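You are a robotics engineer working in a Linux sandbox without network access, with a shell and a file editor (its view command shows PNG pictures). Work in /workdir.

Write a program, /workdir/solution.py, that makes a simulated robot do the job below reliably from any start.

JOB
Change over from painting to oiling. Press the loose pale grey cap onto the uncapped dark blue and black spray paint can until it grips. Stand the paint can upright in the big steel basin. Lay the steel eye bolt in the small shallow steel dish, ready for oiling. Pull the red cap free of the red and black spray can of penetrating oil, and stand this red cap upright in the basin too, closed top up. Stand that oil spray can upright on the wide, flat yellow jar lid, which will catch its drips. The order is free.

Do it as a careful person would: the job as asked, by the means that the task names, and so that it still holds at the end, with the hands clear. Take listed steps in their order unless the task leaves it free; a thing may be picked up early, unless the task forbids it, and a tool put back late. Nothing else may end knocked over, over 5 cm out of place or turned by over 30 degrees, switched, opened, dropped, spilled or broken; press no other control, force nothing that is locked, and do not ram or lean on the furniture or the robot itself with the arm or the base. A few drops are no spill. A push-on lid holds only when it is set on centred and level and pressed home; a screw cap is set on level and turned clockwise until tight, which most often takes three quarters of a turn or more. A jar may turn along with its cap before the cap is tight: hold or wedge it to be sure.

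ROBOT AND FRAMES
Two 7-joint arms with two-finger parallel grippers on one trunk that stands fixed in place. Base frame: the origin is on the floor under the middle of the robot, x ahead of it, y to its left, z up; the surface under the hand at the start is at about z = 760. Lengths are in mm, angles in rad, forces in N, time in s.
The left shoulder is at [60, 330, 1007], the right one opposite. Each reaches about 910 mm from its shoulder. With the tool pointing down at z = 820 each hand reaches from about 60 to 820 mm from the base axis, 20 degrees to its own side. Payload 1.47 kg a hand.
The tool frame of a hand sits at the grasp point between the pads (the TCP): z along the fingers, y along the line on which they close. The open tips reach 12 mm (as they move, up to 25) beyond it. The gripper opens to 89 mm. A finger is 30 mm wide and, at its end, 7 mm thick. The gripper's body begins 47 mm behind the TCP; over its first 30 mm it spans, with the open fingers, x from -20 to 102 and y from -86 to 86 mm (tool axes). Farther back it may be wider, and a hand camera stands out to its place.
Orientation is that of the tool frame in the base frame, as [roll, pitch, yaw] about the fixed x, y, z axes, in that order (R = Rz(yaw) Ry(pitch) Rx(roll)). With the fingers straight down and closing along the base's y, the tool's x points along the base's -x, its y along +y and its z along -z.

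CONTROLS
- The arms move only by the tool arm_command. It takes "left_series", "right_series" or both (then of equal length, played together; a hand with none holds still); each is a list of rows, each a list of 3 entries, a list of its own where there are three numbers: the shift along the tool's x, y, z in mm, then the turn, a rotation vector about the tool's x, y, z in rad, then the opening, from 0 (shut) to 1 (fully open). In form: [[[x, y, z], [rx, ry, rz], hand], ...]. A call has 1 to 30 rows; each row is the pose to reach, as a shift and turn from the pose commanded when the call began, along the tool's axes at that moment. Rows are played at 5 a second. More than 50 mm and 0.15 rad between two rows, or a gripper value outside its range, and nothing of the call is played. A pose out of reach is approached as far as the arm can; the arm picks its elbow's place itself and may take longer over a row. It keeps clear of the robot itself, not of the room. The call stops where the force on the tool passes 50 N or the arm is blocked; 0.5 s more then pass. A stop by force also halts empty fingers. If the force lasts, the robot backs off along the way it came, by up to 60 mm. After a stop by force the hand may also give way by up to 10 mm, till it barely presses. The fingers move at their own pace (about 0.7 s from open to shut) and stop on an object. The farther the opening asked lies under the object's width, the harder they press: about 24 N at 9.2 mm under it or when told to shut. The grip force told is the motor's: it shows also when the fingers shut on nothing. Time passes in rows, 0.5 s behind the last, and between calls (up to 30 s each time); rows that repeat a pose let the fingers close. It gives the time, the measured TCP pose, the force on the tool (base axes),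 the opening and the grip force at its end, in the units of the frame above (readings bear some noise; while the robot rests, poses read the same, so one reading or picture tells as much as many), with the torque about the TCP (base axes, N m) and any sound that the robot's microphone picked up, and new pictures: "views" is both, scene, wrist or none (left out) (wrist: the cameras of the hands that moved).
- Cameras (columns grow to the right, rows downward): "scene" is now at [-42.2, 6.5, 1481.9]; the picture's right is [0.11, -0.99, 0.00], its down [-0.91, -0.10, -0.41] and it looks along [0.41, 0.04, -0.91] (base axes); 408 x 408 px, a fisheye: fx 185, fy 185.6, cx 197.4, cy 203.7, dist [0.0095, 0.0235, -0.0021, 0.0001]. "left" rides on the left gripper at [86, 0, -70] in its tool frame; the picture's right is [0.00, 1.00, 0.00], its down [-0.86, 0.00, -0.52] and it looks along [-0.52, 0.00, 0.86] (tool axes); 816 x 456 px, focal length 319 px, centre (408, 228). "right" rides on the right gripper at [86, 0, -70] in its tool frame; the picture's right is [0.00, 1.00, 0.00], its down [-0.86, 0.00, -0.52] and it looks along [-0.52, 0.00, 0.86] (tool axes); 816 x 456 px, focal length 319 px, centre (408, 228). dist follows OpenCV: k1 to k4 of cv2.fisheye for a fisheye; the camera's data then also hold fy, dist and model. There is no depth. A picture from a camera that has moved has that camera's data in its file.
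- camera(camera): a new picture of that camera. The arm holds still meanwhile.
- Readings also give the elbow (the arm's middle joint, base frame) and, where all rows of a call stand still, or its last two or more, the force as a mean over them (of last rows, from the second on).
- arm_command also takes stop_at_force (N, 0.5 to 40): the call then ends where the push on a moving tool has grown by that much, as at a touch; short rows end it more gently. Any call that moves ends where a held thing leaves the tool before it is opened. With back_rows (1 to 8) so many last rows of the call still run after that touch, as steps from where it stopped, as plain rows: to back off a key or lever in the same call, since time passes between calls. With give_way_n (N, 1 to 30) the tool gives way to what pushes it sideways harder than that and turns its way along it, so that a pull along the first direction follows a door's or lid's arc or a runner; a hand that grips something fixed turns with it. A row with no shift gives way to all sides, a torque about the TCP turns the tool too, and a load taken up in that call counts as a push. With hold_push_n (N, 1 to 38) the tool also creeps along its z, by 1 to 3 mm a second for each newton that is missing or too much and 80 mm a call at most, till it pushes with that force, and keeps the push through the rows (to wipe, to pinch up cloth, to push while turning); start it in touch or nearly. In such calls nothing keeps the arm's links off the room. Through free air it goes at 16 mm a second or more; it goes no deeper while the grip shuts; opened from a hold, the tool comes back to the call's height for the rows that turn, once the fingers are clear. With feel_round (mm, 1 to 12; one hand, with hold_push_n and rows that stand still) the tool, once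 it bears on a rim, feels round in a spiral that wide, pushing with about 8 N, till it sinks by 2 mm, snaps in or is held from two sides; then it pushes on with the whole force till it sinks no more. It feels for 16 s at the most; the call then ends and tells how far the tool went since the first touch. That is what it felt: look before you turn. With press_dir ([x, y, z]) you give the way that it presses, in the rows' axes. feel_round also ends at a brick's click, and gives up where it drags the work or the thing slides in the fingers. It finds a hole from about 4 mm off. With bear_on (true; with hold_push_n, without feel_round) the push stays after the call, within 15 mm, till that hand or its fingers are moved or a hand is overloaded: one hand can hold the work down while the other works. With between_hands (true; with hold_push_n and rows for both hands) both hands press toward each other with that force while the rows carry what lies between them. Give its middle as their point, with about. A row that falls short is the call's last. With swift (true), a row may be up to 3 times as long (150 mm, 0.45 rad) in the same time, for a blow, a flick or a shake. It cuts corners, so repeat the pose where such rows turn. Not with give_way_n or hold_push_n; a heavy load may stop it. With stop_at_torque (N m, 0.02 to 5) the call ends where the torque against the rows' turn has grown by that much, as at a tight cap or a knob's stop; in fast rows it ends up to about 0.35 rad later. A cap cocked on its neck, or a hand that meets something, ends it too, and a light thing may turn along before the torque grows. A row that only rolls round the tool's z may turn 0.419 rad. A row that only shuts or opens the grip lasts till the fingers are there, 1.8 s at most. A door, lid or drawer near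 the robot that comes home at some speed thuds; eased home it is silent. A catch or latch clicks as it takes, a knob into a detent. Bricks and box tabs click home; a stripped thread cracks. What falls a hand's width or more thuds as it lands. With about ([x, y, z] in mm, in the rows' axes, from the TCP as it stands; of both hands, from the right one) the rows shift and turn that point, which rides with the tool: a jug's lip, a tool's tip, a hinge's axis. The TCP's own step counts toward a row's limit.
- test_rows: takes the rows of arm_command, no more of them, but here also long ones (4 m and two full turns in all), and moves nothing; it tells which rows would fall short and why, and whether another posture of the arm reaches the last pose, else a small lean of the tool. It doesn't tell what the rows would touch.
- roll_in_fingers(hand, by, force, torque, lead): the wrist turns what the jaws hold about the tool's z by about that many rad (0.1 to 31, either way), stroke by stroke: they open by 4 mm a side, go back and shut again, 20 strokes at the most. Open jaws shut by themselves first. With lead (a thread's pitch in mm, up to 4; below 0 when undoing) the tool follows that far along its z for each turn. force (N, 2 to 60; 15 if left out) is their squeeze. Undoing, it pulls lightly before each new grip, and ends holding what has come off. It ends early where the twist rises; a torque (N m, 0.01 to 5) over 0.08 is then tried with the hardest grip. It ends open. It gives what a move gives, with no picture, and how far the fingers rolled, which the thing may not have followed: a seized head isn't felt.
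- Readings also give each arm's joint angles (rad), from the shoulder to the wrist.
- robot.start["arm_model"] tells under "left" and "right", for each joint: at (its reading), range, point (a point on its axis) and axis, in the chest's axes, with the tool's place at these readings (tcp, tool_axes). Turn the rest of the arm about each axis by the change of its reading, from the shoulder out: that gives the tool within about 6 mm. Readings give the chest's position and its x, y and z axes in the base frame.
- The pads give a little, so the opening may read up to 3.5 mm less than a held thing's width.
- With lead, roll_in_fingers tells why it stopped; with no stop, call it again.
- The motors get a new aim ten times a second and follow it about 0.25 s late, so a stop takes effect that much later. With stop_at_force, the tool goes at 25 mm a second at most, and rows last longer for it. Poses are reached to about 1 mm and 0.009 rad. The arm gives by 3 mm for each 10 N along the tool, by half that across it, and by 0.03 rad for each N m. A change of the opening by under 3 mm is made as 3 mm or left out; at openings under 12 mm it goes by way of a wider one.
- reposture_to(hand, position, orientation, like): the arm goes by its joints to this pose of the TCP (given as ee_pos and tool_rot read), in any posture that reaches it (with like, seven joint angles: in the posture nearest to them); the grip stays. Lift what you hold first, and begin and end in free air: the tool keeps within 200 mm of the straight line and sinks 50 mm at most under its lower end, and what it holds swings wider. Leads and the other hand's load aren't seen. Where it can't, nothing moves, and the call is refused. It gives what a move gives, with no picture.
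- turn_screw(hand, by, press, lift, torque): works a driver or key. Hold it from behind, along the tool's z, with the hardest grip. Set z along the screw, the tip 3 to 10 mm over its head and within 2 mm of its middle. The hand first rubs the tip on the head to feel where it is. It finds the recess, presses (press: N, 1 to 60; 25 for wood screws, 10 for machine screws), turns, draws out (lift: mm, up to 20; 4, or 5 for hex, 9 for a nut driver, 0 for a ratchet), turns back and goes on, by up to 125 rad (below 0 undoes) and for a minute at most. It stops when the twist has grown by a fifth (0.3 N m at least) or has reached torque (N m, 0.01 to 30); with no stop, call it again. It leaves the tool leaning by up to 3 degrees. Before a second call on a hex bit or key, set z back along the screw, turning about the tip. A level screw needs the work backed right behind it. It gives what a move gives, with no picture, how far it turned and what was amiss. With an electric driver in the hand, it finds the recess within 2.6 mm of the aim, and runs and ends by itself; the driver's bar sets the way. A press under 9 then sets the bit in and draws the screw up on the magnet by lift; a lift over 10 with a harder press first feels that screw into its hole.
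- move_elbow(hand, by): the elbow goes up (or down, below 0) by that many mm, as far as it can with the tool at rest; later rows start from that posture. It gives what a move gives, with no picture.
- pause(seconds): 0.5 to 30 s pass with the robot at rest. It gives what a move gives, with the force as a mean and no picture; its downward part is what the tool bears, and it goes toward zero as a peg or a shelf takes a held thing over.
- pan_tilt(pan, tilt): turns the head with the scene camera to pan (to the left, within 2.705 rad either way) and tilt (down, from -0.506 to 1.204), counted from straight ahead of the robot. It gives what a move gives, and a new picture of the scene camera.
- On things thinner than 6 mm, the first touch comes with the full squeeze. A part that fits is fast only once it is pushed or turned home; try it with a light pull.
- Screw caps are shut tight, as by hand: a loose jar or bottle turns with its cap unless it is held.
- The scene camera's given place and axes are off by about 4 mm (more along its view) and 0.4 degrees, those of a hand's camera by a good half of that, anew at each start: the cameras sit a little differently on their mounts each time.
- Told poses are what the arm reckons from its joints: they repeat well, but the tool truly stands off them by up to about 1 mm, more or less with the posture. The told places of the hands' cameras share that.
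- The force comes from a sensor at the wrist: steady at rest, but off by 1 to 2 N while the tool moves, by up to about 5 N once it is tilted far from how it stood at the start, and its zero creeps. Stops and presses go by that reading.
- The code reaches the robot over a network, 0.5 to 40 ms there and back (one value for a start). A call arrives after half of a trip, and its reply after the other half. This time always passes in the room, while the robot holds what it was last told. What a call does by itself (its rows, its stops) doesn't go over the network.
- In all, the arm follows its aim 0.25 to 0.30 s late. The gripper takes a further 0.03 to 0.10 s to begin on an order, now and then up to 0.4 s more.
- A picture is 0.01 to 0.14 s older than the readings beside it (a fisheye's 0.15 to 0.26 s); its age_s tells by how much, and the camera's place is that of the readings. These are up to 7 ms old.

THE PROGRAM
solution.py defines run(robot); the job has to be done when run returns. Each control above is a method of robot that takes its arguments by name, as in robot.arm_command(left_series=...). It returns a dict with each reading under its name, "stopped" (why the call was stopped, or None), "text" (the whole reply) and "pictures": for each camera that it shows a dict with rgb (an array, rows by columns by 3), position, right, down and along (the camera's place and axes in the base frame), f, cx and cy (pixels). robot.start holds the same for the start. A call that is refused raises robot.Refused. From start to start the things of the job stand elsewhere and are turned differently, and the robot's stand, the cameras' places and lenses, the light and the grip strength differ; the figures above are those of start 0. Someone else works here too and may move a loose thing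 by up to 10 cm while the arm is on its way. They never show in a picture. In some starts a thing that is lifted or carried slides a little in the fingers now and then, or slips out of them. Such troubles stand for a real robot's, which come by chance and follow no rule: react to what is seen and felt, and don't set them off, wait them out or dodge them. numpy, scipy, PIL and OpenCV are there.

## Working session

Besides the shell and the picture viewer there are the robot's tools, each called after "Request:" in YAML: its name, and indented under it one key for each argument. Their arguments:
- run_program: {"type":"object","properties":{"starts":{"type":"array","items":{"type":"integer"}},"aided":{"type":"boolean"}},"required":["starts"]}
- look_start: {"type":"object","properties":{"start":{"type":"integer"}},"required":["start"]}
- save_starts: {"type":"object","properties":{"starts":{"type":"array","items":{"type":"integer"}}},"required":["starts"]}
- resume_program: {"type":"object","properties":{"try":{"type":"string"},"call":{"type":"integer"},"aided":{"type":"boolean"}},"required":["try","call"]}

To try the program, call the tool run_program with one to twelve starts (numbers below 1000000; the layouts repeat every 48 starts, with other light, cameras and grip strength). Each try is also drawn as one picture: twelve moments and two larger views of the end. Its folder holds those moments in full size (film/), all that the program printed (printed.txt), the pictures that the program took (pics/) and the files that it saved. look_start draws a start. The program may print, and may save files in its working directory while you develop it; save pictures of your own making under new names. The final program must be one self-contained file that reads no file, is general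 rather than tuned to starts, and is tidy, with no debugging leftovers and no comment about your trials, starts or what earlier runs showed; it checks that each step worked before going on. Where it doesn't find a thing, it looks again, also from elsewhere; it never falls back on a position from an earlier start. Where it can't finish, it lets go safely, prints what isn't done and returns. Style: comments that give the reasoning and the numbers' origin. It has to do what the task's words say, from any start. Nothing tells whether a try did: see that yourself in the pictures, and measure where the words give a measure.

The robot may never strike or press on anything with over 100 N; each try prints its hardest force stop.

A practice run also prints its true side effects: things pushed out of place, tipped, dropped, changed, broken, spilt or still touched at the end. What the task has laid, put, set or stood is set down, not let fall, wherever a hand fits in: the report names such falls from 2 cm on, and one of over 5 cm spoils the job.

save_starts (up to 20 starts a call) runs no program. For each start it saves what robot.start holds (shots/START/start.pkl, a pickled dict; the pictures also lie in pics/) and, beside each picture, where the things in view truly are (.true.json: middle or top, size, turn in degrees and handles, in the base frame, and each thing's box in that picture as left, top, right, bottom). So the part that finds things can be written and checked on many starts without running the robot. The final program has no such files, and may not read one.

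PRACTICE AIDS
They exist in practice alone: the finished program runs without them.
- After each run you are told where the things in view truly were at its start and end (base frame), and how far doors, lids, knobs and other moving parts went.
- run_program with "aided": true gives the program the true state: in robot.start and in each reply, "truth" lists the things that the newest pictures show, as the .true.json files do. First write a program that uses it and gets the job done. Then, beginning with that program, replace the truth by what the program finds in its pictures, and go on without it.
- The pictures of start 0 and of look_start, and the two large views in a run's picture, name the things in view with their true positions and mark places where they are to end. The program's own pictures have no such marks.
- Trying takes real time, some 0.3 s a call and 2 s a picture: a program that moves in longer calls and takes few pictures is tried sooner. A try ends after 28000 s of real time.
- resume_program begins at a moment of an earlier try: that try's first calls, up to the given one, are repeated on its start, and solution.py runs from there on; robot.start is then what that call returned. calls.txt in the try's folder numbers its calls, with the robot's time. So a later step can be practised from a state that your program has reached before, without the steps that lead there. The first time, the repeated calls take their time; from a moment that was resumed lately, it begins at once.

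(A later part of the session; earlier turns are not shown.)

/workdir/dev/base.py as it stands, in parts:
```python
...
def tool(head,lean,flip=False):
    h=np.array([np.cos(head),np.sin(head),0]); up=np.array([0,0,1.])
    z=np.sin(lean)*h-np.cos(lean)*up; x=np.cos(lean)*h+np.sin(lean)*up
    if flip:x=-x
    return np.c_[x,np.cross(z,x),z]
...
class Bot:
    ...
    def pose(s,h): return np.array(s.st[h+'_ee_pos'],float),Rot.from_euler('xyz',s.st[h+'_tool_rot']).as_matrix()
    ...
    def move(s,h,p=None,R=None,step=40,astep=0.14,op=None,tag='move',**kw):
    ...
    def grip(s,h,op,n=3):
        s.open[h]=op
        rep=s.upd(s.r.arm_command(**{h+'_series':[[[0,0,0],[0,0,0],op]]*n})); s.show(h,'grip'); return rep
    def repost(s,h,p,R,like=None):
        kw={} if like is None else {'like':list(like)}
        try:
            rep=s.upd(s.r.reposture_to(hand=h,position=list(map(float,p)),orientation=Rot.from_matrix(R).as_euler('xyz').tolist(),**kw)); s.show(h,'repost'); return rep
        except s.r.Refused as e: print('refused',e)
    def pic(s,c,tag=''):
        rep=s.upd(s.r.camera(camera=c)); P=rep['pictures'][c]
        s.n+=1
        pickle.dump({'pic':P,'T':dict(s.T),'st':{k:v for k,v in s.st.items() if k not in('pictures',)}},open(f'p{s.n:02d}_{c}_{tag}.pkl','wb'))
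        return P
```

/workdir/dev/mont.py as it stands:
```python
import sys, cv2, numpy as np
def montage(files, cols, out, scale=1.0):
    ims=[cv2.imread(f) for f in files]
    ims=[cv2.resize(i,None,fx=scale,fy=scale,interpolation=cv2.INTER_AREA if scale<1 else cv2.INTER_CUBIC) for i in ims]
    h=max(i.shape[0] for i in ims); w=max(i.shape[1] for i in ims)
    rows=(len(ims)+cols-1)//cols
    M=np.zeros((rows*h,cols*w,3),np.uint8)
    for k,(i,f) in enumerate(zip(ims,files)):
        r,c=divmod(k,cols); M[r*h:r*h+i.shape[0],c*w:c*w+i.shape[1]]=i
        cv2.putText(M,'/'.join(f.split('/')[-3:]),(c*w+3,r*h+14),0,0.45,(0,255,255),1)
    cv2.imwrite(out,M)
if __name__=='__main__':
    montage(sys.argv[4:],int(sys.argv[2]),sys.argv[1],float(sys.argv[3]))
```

```bash
cd /workdir; cat > dev/pp.sh <<'E'
#!/bin/bash
grep -v '^     err' $1/printed.txt | sed -E 's/ rot \[[^]]*\]//; s/ q \[[^]]*\]//; s/stops so far[^]]*//' | cut -c1-${2:-260}
E
chmod +x dev/pp.sh; dev/pp.sh runs/006_start1 | sed -n '1,14p;28,75p'; ls runs/006_start1/pics/*.png
```

```text
repost left t 3.4 pos [350.4, 330.4, 1100.4] F [-0.4, -0.6, 0.0] T [0.08, -0.06, 0.0] gap 89.0 0.0 stop None | []
repost right t 7.2 pos [399.8, -250.0, 1100.4] F [-0.1, 0.0, 0.0] T [-0.01, -0.01, 0.0] gap 89.0 0.1 stop None | []
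move right t 10.1 pos [450.9, -50.4, 879.9] F [-0.1, 0.1, 0.3] T [0.0, -0.01, 0.0] gap 89.0 0.0 stop None | []
move right t 12.1 pos [450.4, -49.0, 790.5] F [0.0, 0.2, -0.1] T [-0.03, 0.01, 0.0] gap 89.0 0.0 stop None | []
move right t 12.8 pos [449.3, -50.4, 789.2] F [0.1, 0.3, 0.2] T [-0.04, 0.02, 0.0] gap 89.0 0.0 stop None | []
grip right t 14.6 pos [449.8, -50.0, 789.7] F [0.2, 0.5, 0.3] T [-0.07, 0.04, 0.0] gap 65.9 28.1 stop None | []
move right t 16.1 pos [449.5, -51.5, 984.3] F [-0.1, -0.1, -0.2] T [0.03, 0.0, -0.01] gap 65.9 27.9 stop None | []
   TRUE [('grey', [450.0, -51.0, 981.0], 0, [955.0, 1007.0]), ('paint', [674.0, -56.0, 849.0], 0, [760.0, 939.0])]
move right t 17.7 pos [600.5, -53.6, 977.4] F [0.3, -0.3, -0.1] T [0.05, 0.03, 0.0] gap 0.0 21.4 stop stopped in row 5 (right hand): the held thing left the tool; the commanded pose is now the measured one | ['heard: thud', 'stopped in row 5 (right hand): the 
   TRUE [('grey', [534.0, -49.0, 786.0], 0, [760.0, 811.0]), ('paint', [674.0, -56.0, 849.0], 0, [760.0, 939.0])]
move right t 18.8 pos [674.2, -56.5, 975.2] F [-0.2, -0.1, 0.6] T [0.01, -0.02, -0.01] gap 0.0 21.7 stop None | []
   TRUE [('grey', [534.0, -49.0, 786.0], 0, [760.0, 811.0]), ('paint', [674.0, -56.0, 849.0], 0, [760.0, 939.0])]
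repost left t 22.7 pos [560.4, 180.1, 1000.7] F [-0.6, -0.5, 0.3] T [0.05, 0.0, 0.1] gap 89.0 0.2 stop None | []
z960 right t 23.6 pos [673.7, -55.3, 963.1] F [0.6, 0.0, 0.9] T [0.03, 0.03, 0.0] gap 0.0 22.3 stop stopped in row 1 (right hand): the force on the tool passed its limit at 50 N (the readings are from after the stop); the commanded pose is now the measured one
move right t 41.2 pos [520.0, 29.7, 935.5] F [0.2, 0.0, -3.0] T [-0.03, 0.06, 0.0] gap 65.6 27.7 stop None | [']
move right t 43.1 pos [520.3, 30.9, 914.0] F [0.2, 0.0, -2.0] T [0.05, -0.04, 0.0] gap 65.6 27.2 stop stopped in row 1 (right hand): the force on the tool changed by as much as was asked; the commanded pose now lies on the row's line, as far along as the tool 
   TRUE [('oil', [520.0, 31.0, 841.0], 0, [760.0, 922.0]), ('red', [520.0, 31.0, 913.0], 0, [890.0, 936.0])]
repost left t 50.0 pos [500.5, 141.6, 959.4] F [-0.6, -0.4, 0.3] T [0.05, 0.01, 0.08] gap 89.0 0.1 stop None | [']
move left t 51.1 pos [501.0, 140.8, 859.8] F [-0.4, -0.5, 0.3] T [0.05, 0.03, 0.06] gap 89.0 0.0 stop None | [']
move left t 56.1 pos [518.4, 34.8, 841.4] F [-0.6, -0.7, 0.3] T [0.07, 0.03, 0.1] gap 89.0 0.0 stop None | [']
grip left t 57.8 pos [518.1, 35.2, 840.9] F [-2.3, -1.6, 0.5] T [0.11, 0.02, 0.13] gap 65.9 27.3 stop None | [']
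move right t 58.5 pos [520.5, 30.4, 914.5] F [2.6, 0.5, -3.6] T [-0.07, -0.06, -0.01] gap 65.3 27.8 stop None | [']
     LEFT [-2.8, -0.9, 1.0] [518.1, 34.9, 841.3]
move right t 59.3 pos [520.9, 29.8, 916.2] F [3.4, 0.3, -7.1] T [0.0, -0.13, -0.02] gap 65.3 26.9 stop None | [']
     LEFT [-3.7, -1.0, 4.6] [518.7, 34.2, 843.0]
move right t 60.1 pos [519.5, 32.9, 924.3] F [0.1, -0.2, 0.3] T [0.02, 0.04, 0.0] gap 65.3 27.1 stop None | ['heard: pop', ']
     LEFT [-0.9, -0.1, 0.2] [519.4, 35.5, 841.0]
move right t 60.8 pos [521.0, 30.8, 922.6] F [0.2, -0.1, -0.1] T [0.02, 0.05, 0.0] gap 65.3 27.3 stop None | [']
     LEFT [-0.3, -0.1, 0.2] [519.1, 35.1, 840.9]
move right t 61.6 pos [521.0, 30.9, 923.4] F [0.0, -0.1, 0.3] T [0.01, 0.03, -0.01] gap 65.3 27.3 stop None | [']
     LEFT [-0.4, -0.1, 0.2] [519.1, 35.0, 841.0]
move right t 62.3 pos [519.9, 30.6, 926.6] F [0.1, -0.3, 0.1] T [0.03, 0.04, 0.0] gap 65.3 27.4 stop None | [']
     LEFT [-0.6, -0.3, 0.2] [519.0, 35.0, 841.0]
move right t 63.1 pos [521.1, 32.0, 927.6] F [0.3, 0.2, 0.0] T [-0.02, 0.04, -0.01] gap 65.3 27.1 stop None | [']
     LEFT [-0.4, -0.4, 0.2] [519.0, 35.0, 841.0]
move right t 63.9 pos [519.8, 30.7, 930.3] F [0.3, -0.1, -0.1] T [0.02, 0.05, -0.01] gap 65.3 27.4 stop None | [']
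     LEFT [-0.6, -0.5, 0.2] [518.9, 35.0, 841.0]
move right t 64.6 pos [520.6, 31.9, 932.0] F [0.4, 0.0, 0.1] T [0.0, 0.07, 0.0] gap 65.3 27.6 stop None | [']
     LEFT [-0.7, -0.6, 0.2] [519.0, 35.0, 841.0]
move right t 65.4 pos [520.6, 30.4, 934.3] F [0.2, -0.1, 0.0] T [0.01, 0.05, 0.0] gap 65.3 27.7 stop None | [']
     LEFT [-0.6, -0.6, 0.2] [519.0, 35.0, 841.0]
move right t 66.1 pos [520.9, 31.2, 936.5] F [0.3, 0.0, 0.3] T [0.0, 0.07, -0.01] gap 65.3 26.9 stop None | [']
     LEFT [-1.0, -0.3, 0.1] [519.0, 35.0, 841.0]
move right t 67.1 pos [520.4, 31.0, 983.6] F [0.0, -0.2, -0.4] T [0.05, 0.0, 0.0] gap 65.3 27.4 stop None | [']
   TRUE [('oil', [520.0, 31.0, 841.0], 1, [760.0, 922.0]), ('red', [520.0, 31.0, 983.0], 1, [959.0, 1006.0])]
runs/006_start1/pics/000_left.png
runs/006_start1/pics/000_right.png
runs/006_start1/pics/000_scene.png
runs/006_start1/pics/005_right.png
runs/006_start1/pics/010_right.png
runs/006_start1/pics/012_right.png
runs/006_start1/pics/014_right.png
runs/006_start1/pics/018_left.png
runs/006_start1/pics/020_left.png
runs/006_start1/pics/021_right.png
runs/006_start1/pics/024_left.png
runs/006_start1/pics/025_right.png
runs/006_start1/pics/030_left.png
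runs/006_start1/pics/033_right.png
runs/006_start1/pics/042_right.png
runs/006_start1/pics/046_left.png
runs/006_start1/pics/049_left.png
runs/006_start1/pics/050_right.png
runs/006_start1/pics/066_left.png
runs/006_start1/pics/067_right.png
runs/006_start1/pics/068_scene.png
```

```bash
cd /workdir; python3 dev/mont.py dev/m1.png 2 1 runs/006_start1/pics/{010_right,012_right,018_left,042_right,046_left,049_left,050_right,066_left}.png
```

```text
(no output)
```

View /workdir/dev/m1.png

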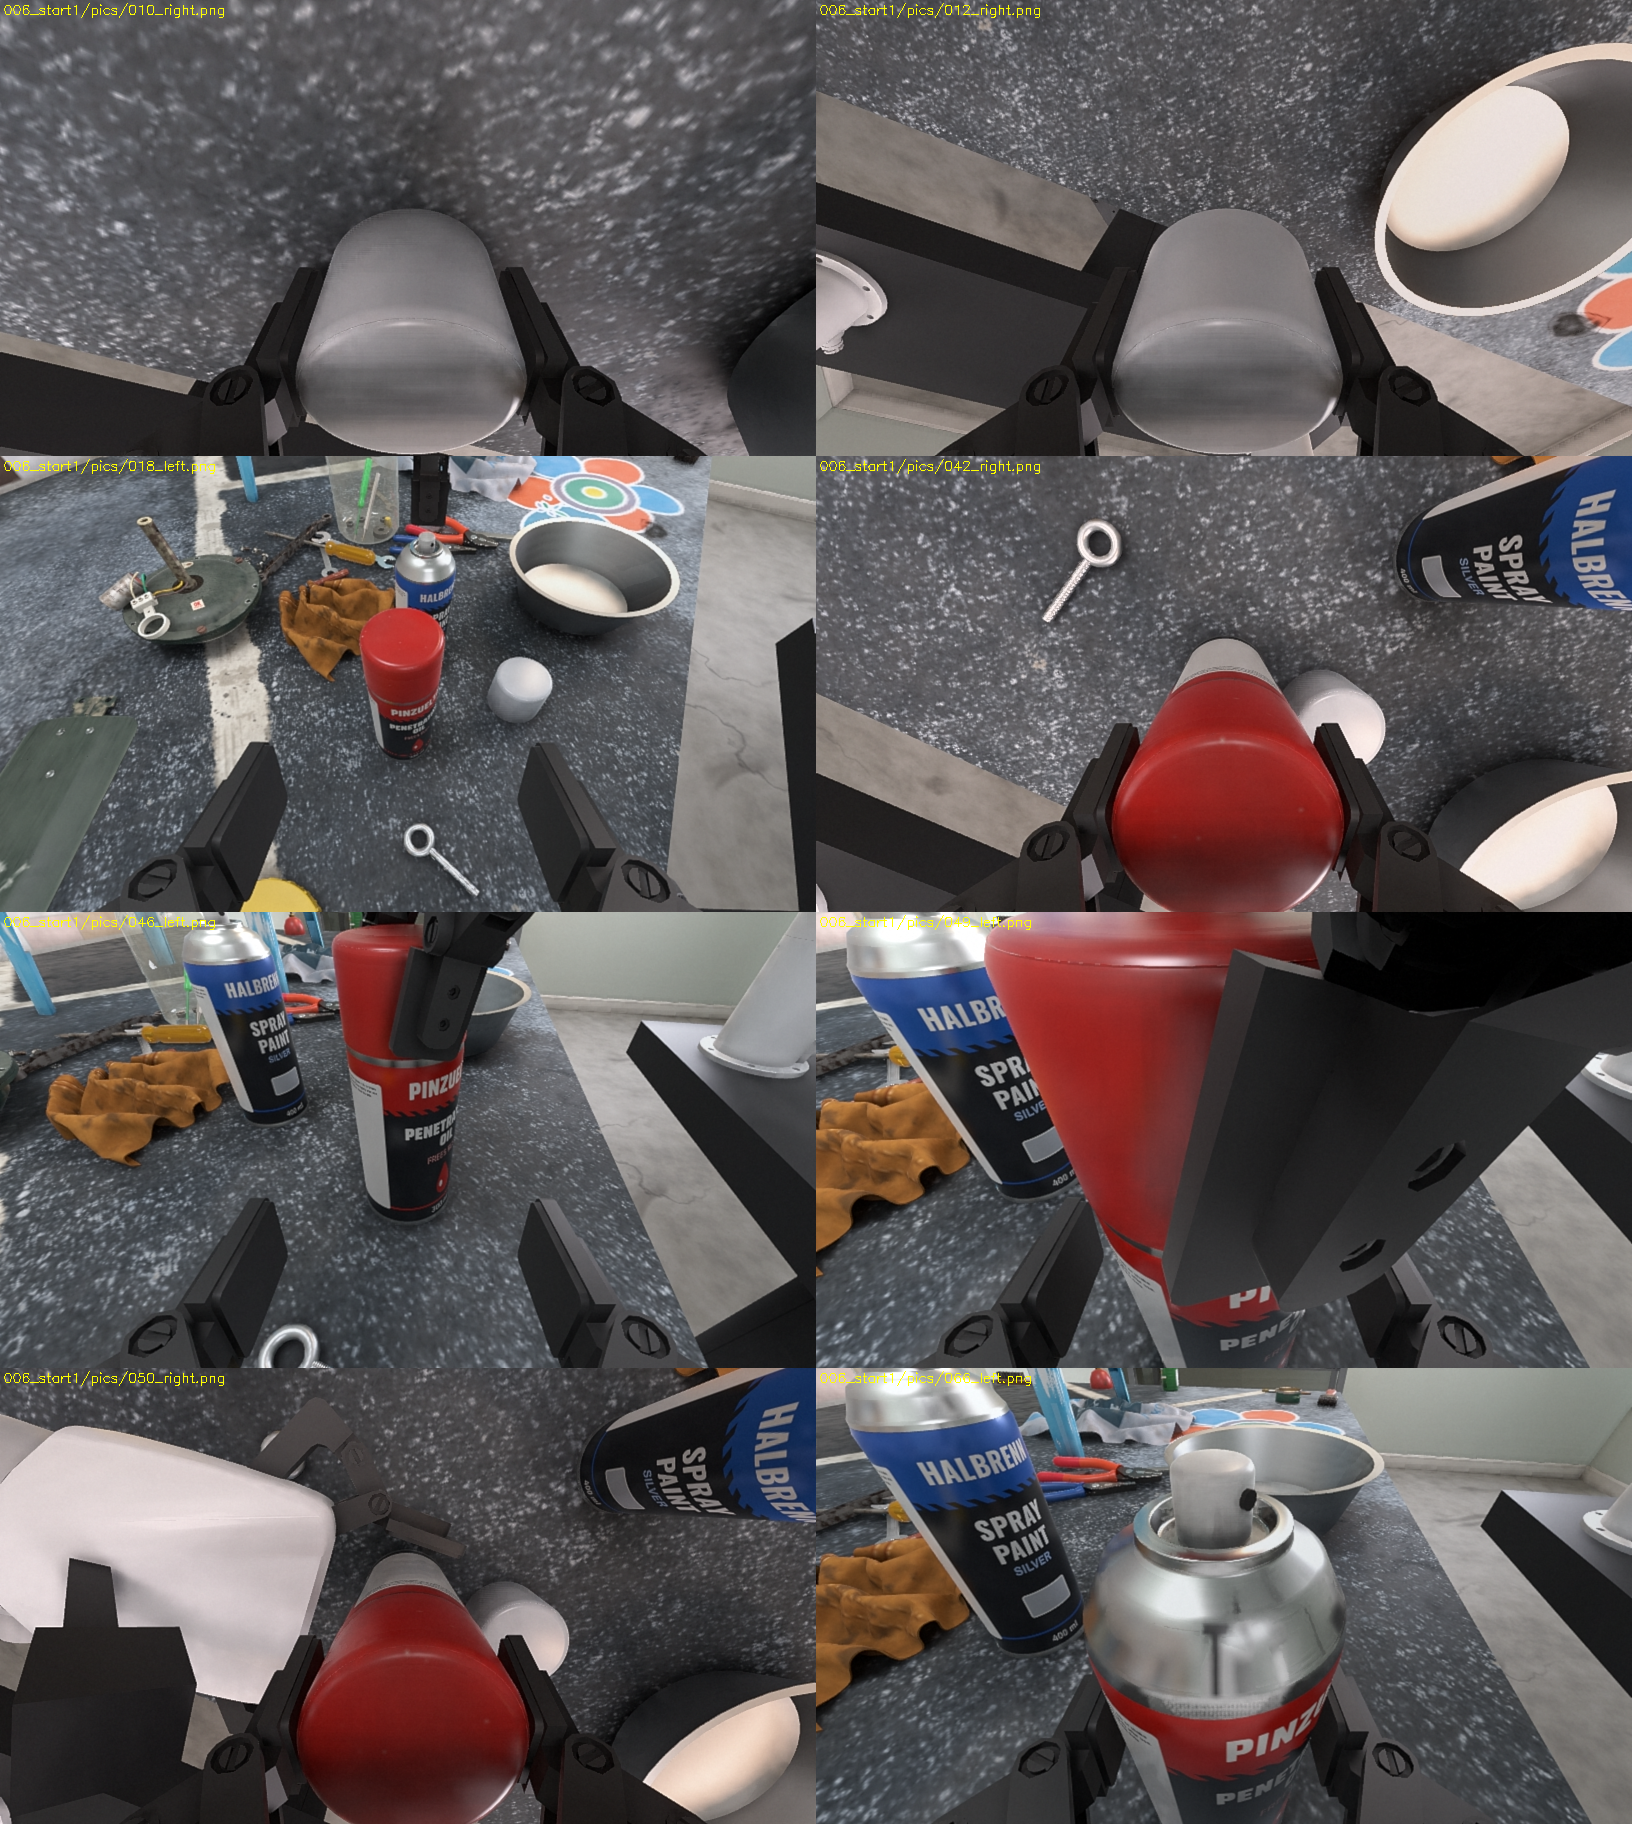

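```bash
cd /workdir; cat dev/base.py > solution.py; cat >> solution.py <<'E'
def run(robot):
    b=Bot(robot)
    D=np.radians
    def C(n): return np.array(b.T[n]['centre'])
    def tr(*ns): print('   TRUE',[(n,b.T[n]['centre'],b.T[n].get('tilt'),b.T[n].get('foot_top_z')) for n in ns])
    b.repost('left',[350,330,1100],tool(0,0),like=[0,0,0,1.8,0,1.3,0])
    b.repost('right',[400,-250,1100],tool(0,0),like=[0,0,0,1.8,0,1.3,0])
    R=tool(D(25),D(20))
    for att in range(3):
        b.grip('right',1,3)
        g=C('grey'); b.move('right',[g[0],g[1],890],R); b.pic('right','grey'); g=C('grey'); b.move('right',[g[0],g[1],890],R)
        b.move('right',[g[0],g[1],792],R)
        b.grip('right',0.0,1); b.pic('right','held'); off=b.pose('right')[0]-C('grey'); print(off)
        b.move('right',[g[0],g[1],985],R,step=20); b.pic('right','held'); tr('grey','paint')
        p=C('paint'); b.move('right',[p[0],p[1],980],R,step=20); b.pic('right','over'); p=C('paint'); tr('grey','paint')
        if b.st['right_finger_gap']>50: break
    off=b.pose('right')[0]-C('grey'); print(off); p=p+off
    b.repost('left',[p[0]-60,p[1]+200,960],tool(D(-70),D(75)),like=[0.25,0.65,-0.12,1.97,1.66,1.4,-2.61]); b.pic('left','watch')
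    for e in ([8,0],[0,5],[3,0],[0,0]):
        b.move('right',[p[0]+e[0],p[1]+e[1],960],R)
        b.move('right',[p[0]+e[0],p[1]+e[1],925],R,step=2,stop_at_force=2,tag=f'e{e}'); b.pic('left','watch'); tr('grey','paint')
    q,_=b.pose('right')
    for k in range(14):
        r=b.move('right',q-[0,0,1.5*k],R,tag=f'z{k}')
        if abs(b.st['right_contact_force'][2])>32 or r['stopped']: break
    b.pic('left','watch'); b.pic('right','pressed');tr('grey','paint')
    q,_=b.pose('right')
    b.move('right',q+[0,0,20],R); b.pic('left','watch'); b.pic('right','lifted');tr('grey','paint')
    b.move('right',q+[0,0,-5],R,stop_at_force=2)
    b.grip('right',1,4)
    b.move('right',q+[-50,-20,80],R);b.pic('left','watch');b.pic('right','done');tr('grey','paint')
E
```

```text
(no output)
```

Request:
run_program:
  starts: [5]
  aided: true

```text
start 5: the program ran to its end; ended at 53 s after 51 calls; force stops 0; side effects: none; picture: runs/007_start5/film.png
truly, at the start (base frame, mm): spray can middle [665.0, -98.0, 849.0], turned 149.0 degrees; steel basin middle [570.0, -280.0, 797.0], turned -90.0 degrees; eye bolt middle [517.0, 184.0, 764.0], turned 175.0 degrees; steel parts dish middle [481.0, 375.0, 781.0], turned 133.0 degrees; penetrating oil can middle [679.0, 64.0, 841.0], turned -112.0 degrees; lid middle [679.0, 64.0, 913.0], turned -112.0 degrees; yellow jar lid middle [680.0, 300.0, 768.0], turned -90.0 degrees; lid middle [500.0, -50.0, 786.0], turned -90.0 degrees
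truly, at the end (base frame, mm): spray can middle [660.0, -98.0, 849.0], turned 150.0 degrees; steel basin middle [570.0, -280.0, 797.0], turned -90.0 degrees; eye bolt middle [517.0, 184.0, 764.0], turned 175.0 degrees; steel parts dish middle [481.0, 375.0, 781.0], turned 133.0 degrees; penetrating oil can middle [679.0, 64.0, 841.0], turned -112.0 degrees; lid middle [679.0, 64.0, 913.0], turned -112.0 degrees; yellow jar lid middle [680.0, 300.0, 768.0], turned -90.0 degrees; lid middle [660.0, -98.0, 933.0], turned -89.0 degrees; brown rag middle [867.0, -51.0, 774.0], its own corners [[800.0, 43.0, 761.0], [796.0, -108.0, 761.0], [914.0, -102.0, 761.0], [947.0, -35.0, 761.0]], 45% lying open; blue pliers middle [821.0, -278.0, 766.0], turned -159.0 degrees; top middle drawer unit drawer middle [650.0, -22.0, 627.0], slid to 0.0 (shut 0.0, open 455.0); blue pliers handle middle [836.0, -290.0, 766.0], turned to 0.0 degrees (shut 0.0, open 32.0); pry bar middle [708.0, -388.0, 767.0], turned -162.0 degrees; red pliers middle [810.0, -330.0, 770.0], turned -179.0 degrees; red pliers handle middle [818.0, -353.0, 773.0], turned to -0.0 degrees (shut 0.0, open 32.0); small screwdriver middle [942.0, -102.0, 765.0], turned 64.0 degrees
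truly, parts that move: top middle drawer unit drawer slides from 0 (shut) to 455 (open) mm: 0 at the start, 0 to 0 on the way, 0 at the end; second middle drawer unit drawer slides from 0 (shut) to 455 (open) mm: 0 at the start, 0 to 0 on the way, 0 at the end; blue pliers handle turns from 0 (shut) to 32 (open) degrees: 0 at the start, 0 to 0 on the way, 0 at the end; red pliers handle turns from 0 (shut) to 32 (open) degrees: -0 at the start, -0 to -0 on the way, -0 at the end
38, -0.349, 0.442] F [2.3, -0.3, 22.9] T [-0.39, -0.22, 0.23] gap 65.9 28.2 q [0.269, 0.403, 0.101, 1.754, -0.023, 0.637, -0.07] stop None | []
     err [-0.2 -0.3  1.3] [-0.18 -0.08  0.25]
z11 right t 46.5 pos [663.5, -99.1, 925.8] rot [-3.14, -0.347, 0.434] F [1.7, -2.1, 25.9] T [-0.27, -0.21, 0.26] gap 65.9 27.9 q [0.269, 0.405, 0.101, 1.751, -0.019, 0.642, -0.065] stop None | []
     err [-0.2 -0.4  2.6] [ 0.03  0.14 -0.1 ]
z12 right t 47.3 pos [663.9, -99.1, 921.4] rot [-3.136, -0.34, 0.426] F [0.6, -0.7, 22.9] T [0.26, 0.01, 0.14] gap 65.9 28.8 q [0.272, 0.414, 0.099, 1.749, -0.019, 0.642, -0.058] stop None | []
     err [ 0.2 -0.4 -0.3] [ 0.06  0.6  -0.48]
z13 right t 48.0 pos [663.4, -98.9, 919.5] rot [-3.138, -0.346, 0.433] F [2.4, -0.8, 25.5] T [-0.25, 0.35, -0.19] gap 65.9 28.1 q [0.269, 0.414, 0.101, 1.758, -0.017, 0.63, -0.066] stop None | []
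     err [-0.3 -0.2 -0.7] [ 0.1   0.24 -0.12]
   TRUE [('grey', [665.0, -98.0, 933.0], 0, [907.0, 959.0]), ('paint', [665.0, -98.0, 849.0], 0, [760.0, 939.0])]
move right t 48.8 pos [659.4, -98.5, 919.5] rot [-3.136, -0.339, 0.442] F [2.2, -0.1, 3.8] T [-0.01, -0.38, -0.01] gap 65.9 28.0 q [0.267, 0.401, 0.106, 1.772, -0.016, 0.634, -0.073] stop None | []
     err [ -4.    0.4 -20. ] [0.03 0.65 0.43]
   TRUE [('grey', [660.0, -98.0, 933.0], 0, [907.0, 959.0]), ('paint', [660.0, -98.0, 849.0], 0, [760.0, 939.0])]
move right t 49.8 pos [659.3, -98.5, 919.5] rot [-3.138, -0.341, 0.441] F [0.5, 0.0, 0.6] T [0.02, -0.01, 0.02] gap 65.9 28.1 q [0.267, 0.401, 0.106, 1.772, -0.016, 0.632, -0.073] stop stopped in row 1 (right hand): the force on the tool changed by as much as was asked; the commanded pose now lies on the row's line, as far along as the tool got | ["stopped in row 1 (right hand): the force on the tool changed by as much as was asked; the commanded pose now lies on the row's line, as far along as the tool got"]
     err [-4.1  0.4  5. ] [-0.02  0.5   0.34]
grip right t 51.3 pos [659.3, -98.6, 919.7] rot [-3.136, -0.339, 0.442] F [-0.5, 0.3, 0.7] T [-0.06, -0.03, -0.03] gap 88.3 0.2 q [0.265, 0.401, 0.106, 1.772, -0.016, 0.634, -0.073] stop None | []
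move right t 52.6 pos [613.1, -119.2, 999.1] rot [-3.141, -0.347, 0.435] F [-0.1, 0.2, 0.1] T [-0.02, -0.03, -0.01] gap 88.3 0.0 q [0.246, 0.15, 0.117, 1.885, 0.012, 0.761, -0.084] stop None | []
     err [-0.3 -0.3 -0.4] [-0.02  0.12 -0.06]
   TRUE [('grey', [660.0, -98.0, 933.0], 0, [907.0, 959.0]), ('paint', [660.0, -98.0, 849.0], 0, [760.0, 939.0])]
```

```bash
cd /workdir; dev/pp.sh runs/007_start5 190 | sed -n '3,70p'; python3 dev/mont.py dev/m1.png 2 0.8 $(ls runs/007_start5/pics/*.png | tail -n +7 | head -12)
```

```text
grip right t 8.3 pos [399.9, -250.0, 1099.8] F [0.0, 0.2, 0.1] T [-0.03, 0.0, 0.0] gap 88.7 0.0 stop None | []
move right t 10.9 pos [500.9, -50.4, 889.5] F [0.1, 0.3, 0.1] T [-0.04, 0.0, -0.01] gap 88.7 0.2 stop None | []
move right t 11.7 pos [500.2, -50.3, 890.9] F [-0.1, 0.4, -0.2] T [-0.04, -0.04, -0.02] gap 88.7 0.1 stop None | []
move right t 12.8 pos [500.0, -50.4, 791.8] F [0.6, 0.3, -0.3] T [-0.02, 0.04, 0.0] gap 88.7 0.0 stop None | []
grip right t 14.4 pos [499.4, -50.8, 791.3] F [0.0, 0.3, 0.1] T [-0.04, -0.01, -0.02] gap 65.9 27.7 stop None | []
[-0.6 -0.8  5.3]
move right t 17.0 pos [500.4, -49.1, 985.7] F [-0.1, 0.3, -0.2] T [-0.03, -0.04, -0.02] gap 65.9 27.8 stop None | []
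   TRUE [('grey', [501.0, -49.0, 980.0], 0, [954.0, 1006.0]), ('paint', [665.0, -98.0, 849.0], 0, [760.0, 939.0])]
move right t 19.4 pos [665.0, -97.7, 980.6] F [0.0, 0.4, 0.1] T [-0.05, 0.0, -0.01] gap 65.9 27.8 stop None | []
   TRUE [('grey', [666.0, -97.0, 975.0], 1, [949.0, 1001.0]), ('paint', [665.0, -98.0, 849.0], 0, [760.0, 939.0])]
[-1.  -0.7  5.6]
repost left t 22.8 pos [604.4, 101.5, 960.0] F [-0.3, -0.6, -0.4] T [-0.04, -0.03, 0.1] gap 88.7 0.0 stop None | []
move right t 23.7 pos [671.9, -98.4, 959.9] F [0.2, 0.4, 0.0] T [-0.06, 0.02, -0.01] gap 65.9 27.7 stop None | []
e[8, 0] right t 26.0 pos [671.9, -98.6, 947.2] F [-0.7, 0.3, -0.1] T [-0.02, 0.04, -0.01] gap 65.9 27.9 stop stopped in row 8 (right hand): the force on the tool changed by as much as was as
   TRUE [('grey', [673.0, -98.0, 942.0], 0, [916.0, 968.0]), ('paint', [665.0, -98.0, 849.0], 0, [760.0, 939.0])]
move right t 26.7 pos [663.5, -93.7, 960.1] F [0.4, 0.1, -0.6] T [0.0, 0.03, 0.01] gap 65.9 27.9 stop None | []
e[0, 5] right t 29.6 pos [664.4, -94.7, 941.9] F [-0.4, -0.4, 0.0] T [-0.09, -0.04, -0.05] gap 65.9 27.9 stop stopped in row 12 (right hand): the force on the tool changed by as much as was 
   TRUE [('grey', [665.0, -94.0, 937.0], 1, [911.0, 963.0]), ('paint', [665.0, -98.0, 849.0], 0, [760.0, 939.0])]
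move right t 30.6 pos [667.2, -98.0, 960.0] F [0.1, 0.4, -0.1] T [-0.05, -0.01, -0.01] gap 65.9 28.2 stop None | []
e[3, 0] right t 33.5 pos [666.8, -98.1, 940.5] F [-0.6, -0.2, 0.4] T [0.0, 0.06, 0.01] gap 65.9 28.0 stop stopped in row 12 (right hand): the force on the tool changed by as much as was aske
   TRUE [('grey', [667.0, -97.0, 935.0], 0, [909.0, 961.0]), ('paint', [665.0, -98.0, 849.0], 0, [760.0, 939.0])]
move right t 34.3 pos [664.4, -98.8, 960.9] F [0.4, 0.3, -0.3] T [-0.03, 0.04, 0.0] gap 65.9 27.6 stop None | []
e[0, 0] right t 37.5 pos [663.7, -98.7, 939.7] F [0.2, -0.1, 0.9] T [0.02, 0.08, 0.01] gap 65.9 27.9 stop stopped in row 13 (right hand): the force on the tool changed by as much as was aske
   TRUE [('grey', [665.0, -98.0, 934.0], 0, [908.0, 960.0]), ('paint', [665.0, -98.0, 849.0], 0, [760.0, 939.0])]
z0 right t 38.3 pos [663.7, -98.7, 939.7] F [0.2, 0.1, 0.6] T [-0.01, 0.06, 0.0] gap 65.9 28.2 stop None | []
z1 right t 39.0 pos [663.8, -98.7, 939.6] F [0.4, 0.1, 1.8] T [0.0, 0.07, 0.0] gap 65.9 27.7 stop None | []
z2 right t 39.7 pos [664.1, -98.2, 939.5] F [-1.1, -0.3, 5.2] T [-0.05, 0.09, -0.01] gap 65.9 27.7 stop None | []
z3 right t 40.5 pos [664.4, -98.4, 939.2] F [-1.2, 0.0, 9.6] T [-0.09, 0.09, -0.02] gap 65.9 27.7 stop None | []
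z4 right t 41.2 pos [664.4, -98.8, 938.2] F [-3.4, -1.4, 15.0] T [0.06, 0.14, -0.06] gap 65.9 28.0 stop None | ['heard: snap']
z5 right t 42.0 pos [664.8, -98.6, 938.2] F [-4.4, -1.7, 20.8] T [0.1, 0.11, -0.01] gap 65.9 28.1 stop None | []
z6 right t 42.7 pos [665.1, -98.6, 930.0] F [0.6, -0.1, 19.1] T [-0.01, -0.04, 0.02] gap 65.9 27.7 stop None | []
z7 right t 43.5 pos [665.0, -98.7, 930.1] F [2.7, 0.1, 19.8] T [-0.04, 0.01, 0.02] gap 65.9 28.0 stop None | []
z8 right t 44.2 pos [664.8, -98.6, 930.0] F [3.4, -0.1, 21.4] T [-0.08, -0.04, 0.02] gap 65.9 27.9 stop None | []
z9 right t 44.9 pos [663.2, -99.0, 926.0] F [4.9, 0.2, 20.2] T [-0.15, -0.18, 0.07] gap 65.9 27.9 stop None | []
z10 right t 45.8 pos [663.5, -99.0, 926.0] F [2.3, -0.3, 22.9] T [-0.39, -0.22, 0.23] gap 65.9 28.2 stop None | []
z11 right t 46.5 pos [663.5, -99.1, 925.8] F [1.7, -2.1, 25.9] T [-0.27, -0.21, 0.26] gap 65.9 27.9 stop None | []
z12 right t 47.3 pos [663.9, -99.1, 921.4] F [0.6, -0.7, 22.9] T [0.26, 0.01, 0.14] gap 65.9 28.8 stop None | []
z13 right t 48.0 pos [663.4, -98.9, 919.5] F [2.4, -0.8, 25.5] T [-0.25, 0.35, -0.19] gap 65.9 28.1 stop None | []
   TRUE [('grey', [665.0, -98.0, 933.0], 0, [907.0, 959.0]), ('paint', [665.0, -98.0, 849.0], 0, [760.0, 939.0])]
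move right t 48.8 pos [659.4, -98.5, 919.5] F [2.2, -0.1, 3.8] T [-0.01, -0.38, -0.01] gap 65.9 28.0 stop None | []
   TRUE [('grey', [660.0, -98.0, 933.0], 0, [907.0, 959.0]), ('paint', [660.0, -98.0, 849.0], 0, [760.0, 939.0])]
move right t 49.8 pos [659.3, -98.5, 919.5] F [0.5, 0.0, 0.6] T [0.02, -0.01, 0.02] gap 65.9 28.1 stop stopped in row 1 (right hand): the force on the tool changed by as much as was asked; t
grip right t 51.3 pos [659.3, -98.6, 919.7] F [-0.5, 0.3, 0.7] T [-0.06, -0.03, -0.03] gap 88.3 0.2 stop None | []
move right t 52.6 pos [613.1, -119.2, 999.1] F [-0.1, 0.2, 0.1] T [-0.02, -0.03, -0.01] gap 88.3 0.0 stop None | []
   TRUE [('grey', [660.0, -98.0, 933.0], 0, [907.0, 959.0]), ('paint', [660.0, -98.0, 849.0], 0, [760.0, 939.0])]
```

View /workdir/dev/m1.png

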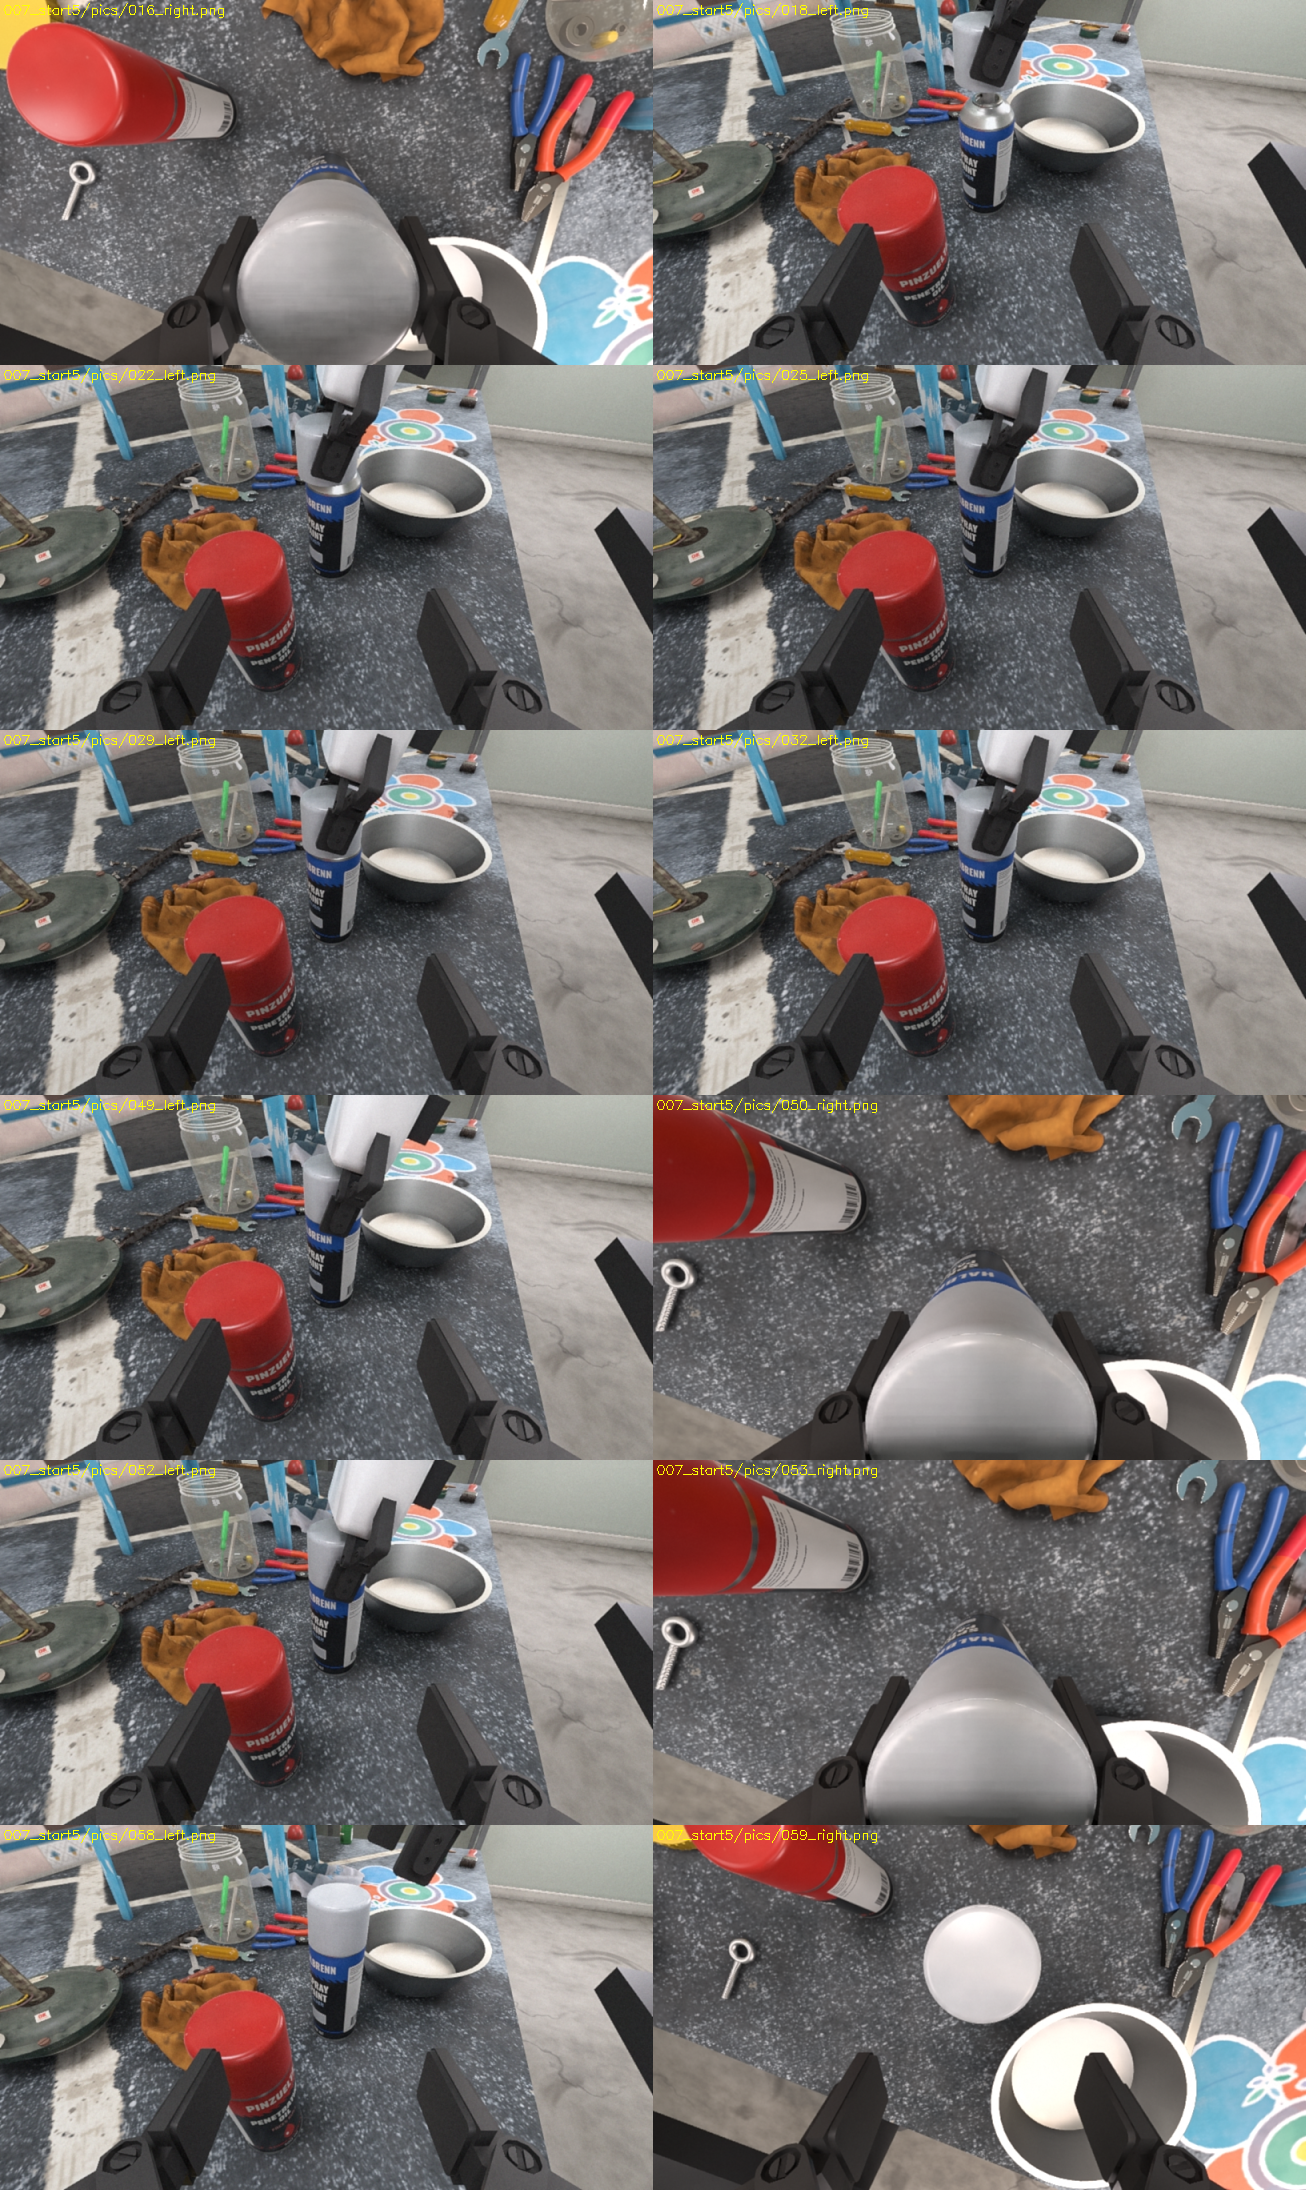

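```bash
cd /workdir; cat dev/base.py > solution.py; cat >> solution.py <<'E'
def run(robot):
    b=Bot(robot)
    D=np.radians
    b.repost('left',[480,150,1000],tool(0,0),like=[0.5,0,0,1.8,0,1.3,0.4])
    b.repost('right',[420,-200,1120],tool(D(60),D(60)),like=[0,0.3,0,2.0,1.0,0.8,-1])
    b.move('right',[480,-60,1050],tool(D(90),D(110)))
    b.pic('right','side')
    b.move('left',R=tool(D(90),0))
    b.pic('right','back')
    b.grip('left',66/89)
    b.pic('right','back66')
    b.grip('left',30/89)
    b.pic('right','back30')
    b.grip('left',0,5)
    b.pic('right','back0')
    b.move('left',R=tool(D(-90),0),op=1)
    b.pic('right','front')
    b.move('left',[480,230,950],R=tool(D(0),0),op=1)
    b.pic('right','sidefar')
    b.move('right',[420,-200,1120],tool(D(60),D(60)))
    b.repost('right',[400,-250,1100],tool(0,0),like=[0,0,0,1.8,0,1.3,0])
    # fingertip reach against the bench
    b.move('left',[470,230,900],tool(0,0))
    for g in (89,66,45,25,8):
        b.move('left',[470,230,795],op=g/89); b.grip('left',g/89,3); b.pic('left',f'gap{g}')
        b.move('left',[470,230,765],step=2,stop_at_force=3,tag=f'touch{g}')
    b.move('left',[470,230,900],op=1)
E
```

```text
(no output)
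```

Request:
run_program:
  starts: [24]
  aided: true

```text
start 24: the program ran to its end; ended at 55 s after 40 calls; force stops 0; side effects: none; picture: runs/008_start24/film.png
truly, at the start (base frame, mm): spray can middle [768.0, -102.0, 849.0], turned -13.0 degrees; steel basin middle [620.0, -280.0, 797.0], turned -90.0 degrees; eye bolt middle [639.0, 54.0, 764.0], turned 94.0 degrees; steel parts dish middle [525.0, 391.0, 781.0], turned 148.0 degrees; penetrating oil can middle [722.0, 36.0, 841.0], turned 100.0 degrees; lid middle [722.0, 36.0, 913.0], turned 100.0 degrees; yellow jar lid middle [730.0, 300.0, 768.0], turned -90.0 degrees; lid middle [550.0, -50.0, 786.0], turned -90.0 degrees
truly, at the end (base frame, mm): spray can middle [768.0, -102.0, 849.0], turned -13.0 degrees; steel basin middle [620.0, -280.0, 797.0], turned -90.0 degrees; steel parts dish middle [525.0, 391.0, 781.0], turned 148.0 degrees; penetrating oil can middle [722.0, 36.0, 841.0], turned 100.0 degrees; lid middle [722.0, 36.0, 913.0], turned 100.0 degrees; lid middle [550.0, -50.0, 786.0], turned -90.0 degrees; top middle drawer unit drawer middle [700.0, -22.0, 627.0], slid to 0.0 (shut 0.0, open 455.0)
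truly, parts that move: top middle drawer unit drawer slides from 0 (shut) to 455 (open) mm: 0 at the start, 0 to 0 on the way, 0 at the end; second middle drawer unit drawer slides from 0 (shut) to 455 (open) mm: 0 at the start, 0 to 0 on the way, 0 at the end
ed by as much as was asked; the commanded pose now lies on the row's line, as far along as the tool got | ["stopped in row 8 (left hand): the force on the tool changed by as much as was asked; the commanded pose now lies on the row's line, as far along as the tool got"]
     err [ 0.2  0.2 18.6] [-0.    0.11  0.  ]
move left t 46.7 pos [470.2, 230.3, 794.6] rot [3.141, -0.002, 0.0] F [0.1, -0.3, 0.1] T [0.03, 0.02, 0.01] gap 24.8 0.0 q [0.321, 0.154, -0.082, 2.421, 0.021, 0.565, 0.223] stop None | []
     err [ 0.2  0.3 -0.4] [ 0.   -0.11 -0.  ]
grip left t 47.8 pos [470.2, 230.3, 794.6] rot [3.141, -0.002, 0.0] F [0.2, -0.3, 0.0] T [0.03, 0.03, 0.0] gap 24.8 0.1 q [0.321, 0.154, -0.082, 2.421, 0.021, 0.565, 0.223] stop None | []
touch25 left t 49.8 pos [470.4, 230.1, 784.9] rot [3.141, 0.0, 0.0] F [0.1, -0.3, 0.3] T [0.02, 0.03, 0.01] gap 24.8 0.1 q [0.321, 0.18, -0.079, 2.423, 0.026, 0.539, 0.22] stop stopped in row 7 (left hand): the force on the tool changed by as much as was asked; the commanded pose now lies on the row's line, as far along as the tool got | ["stopped in row 7 (left hand): the force on the tool changed by as much as was asked; the commanded pose now lies on the row's line, as far along as the tool got"]
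     err [ 0.4  0.1 19.9] [-0.    0.11  0.  ]
move left t 51.1 pos [469.0, 229.6, 794.5] rot [3.141, -0.002, 0.0] F [0.2, -0.2, -0.4] T [0.02, 0.03, 0.0] gap 7.7 0.1 q [0.323, 0.152, -0.08, 2.424, 0.021, 0.565, 0.227] stop None | []
     err [-1.  -0.4 -0.5] [ 0.   -0.11 -0.  ]
grip left t 52.2 pos [469.0, 229.6, 794.5] rot [3.141, -0.002, 0.0] F [0.1, -0.2, -0.3] T [0.02, 0.02, 0.0] gap 7.7 0.1 q [0.323, 0.152, -0.08, 2.424, 0.021, 0.565, 0.227] stop None | []
touch8 left t 54.2 pos [469.9, 229.7, 785.0] rot [3.141, 0.0, 0.0] F [0.3, -0.1, -0.1] T [0.01, 0.04, 0.01] gap 7.7 0.0 q [0.319, 0.18, -0.077, 2.424, 0.026, 0.538, 0.222] stop stopped in row 7 (left hand): the force on the tool changed by as much as was asked; the commanded pose now lies on the row's line, as far along as the tool got | ["stopped in row 7 (left hand): the force on the tool changed by as much as was asked; the commanded pose now lies on the row's line, as far along as the tool got"]
     err [-0.1 -0.3 20. ] [-0.    0.11  0.  ]
move left t 55.4 pos [468.9, 230.1, 898.7] rot [-3.14, -0.007, 0.0] F [0.0, -0.5, -0.5] T [0.08, 0.0, -0.02] gap 88.8 0.0 q [0.319, -0.077, -0.077, 2.337, -0.012, 0.874, 0.251] stop None | []
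     err [-1.1  0.1 -1.3] [ 0.13 -0.4   0.  ]
```

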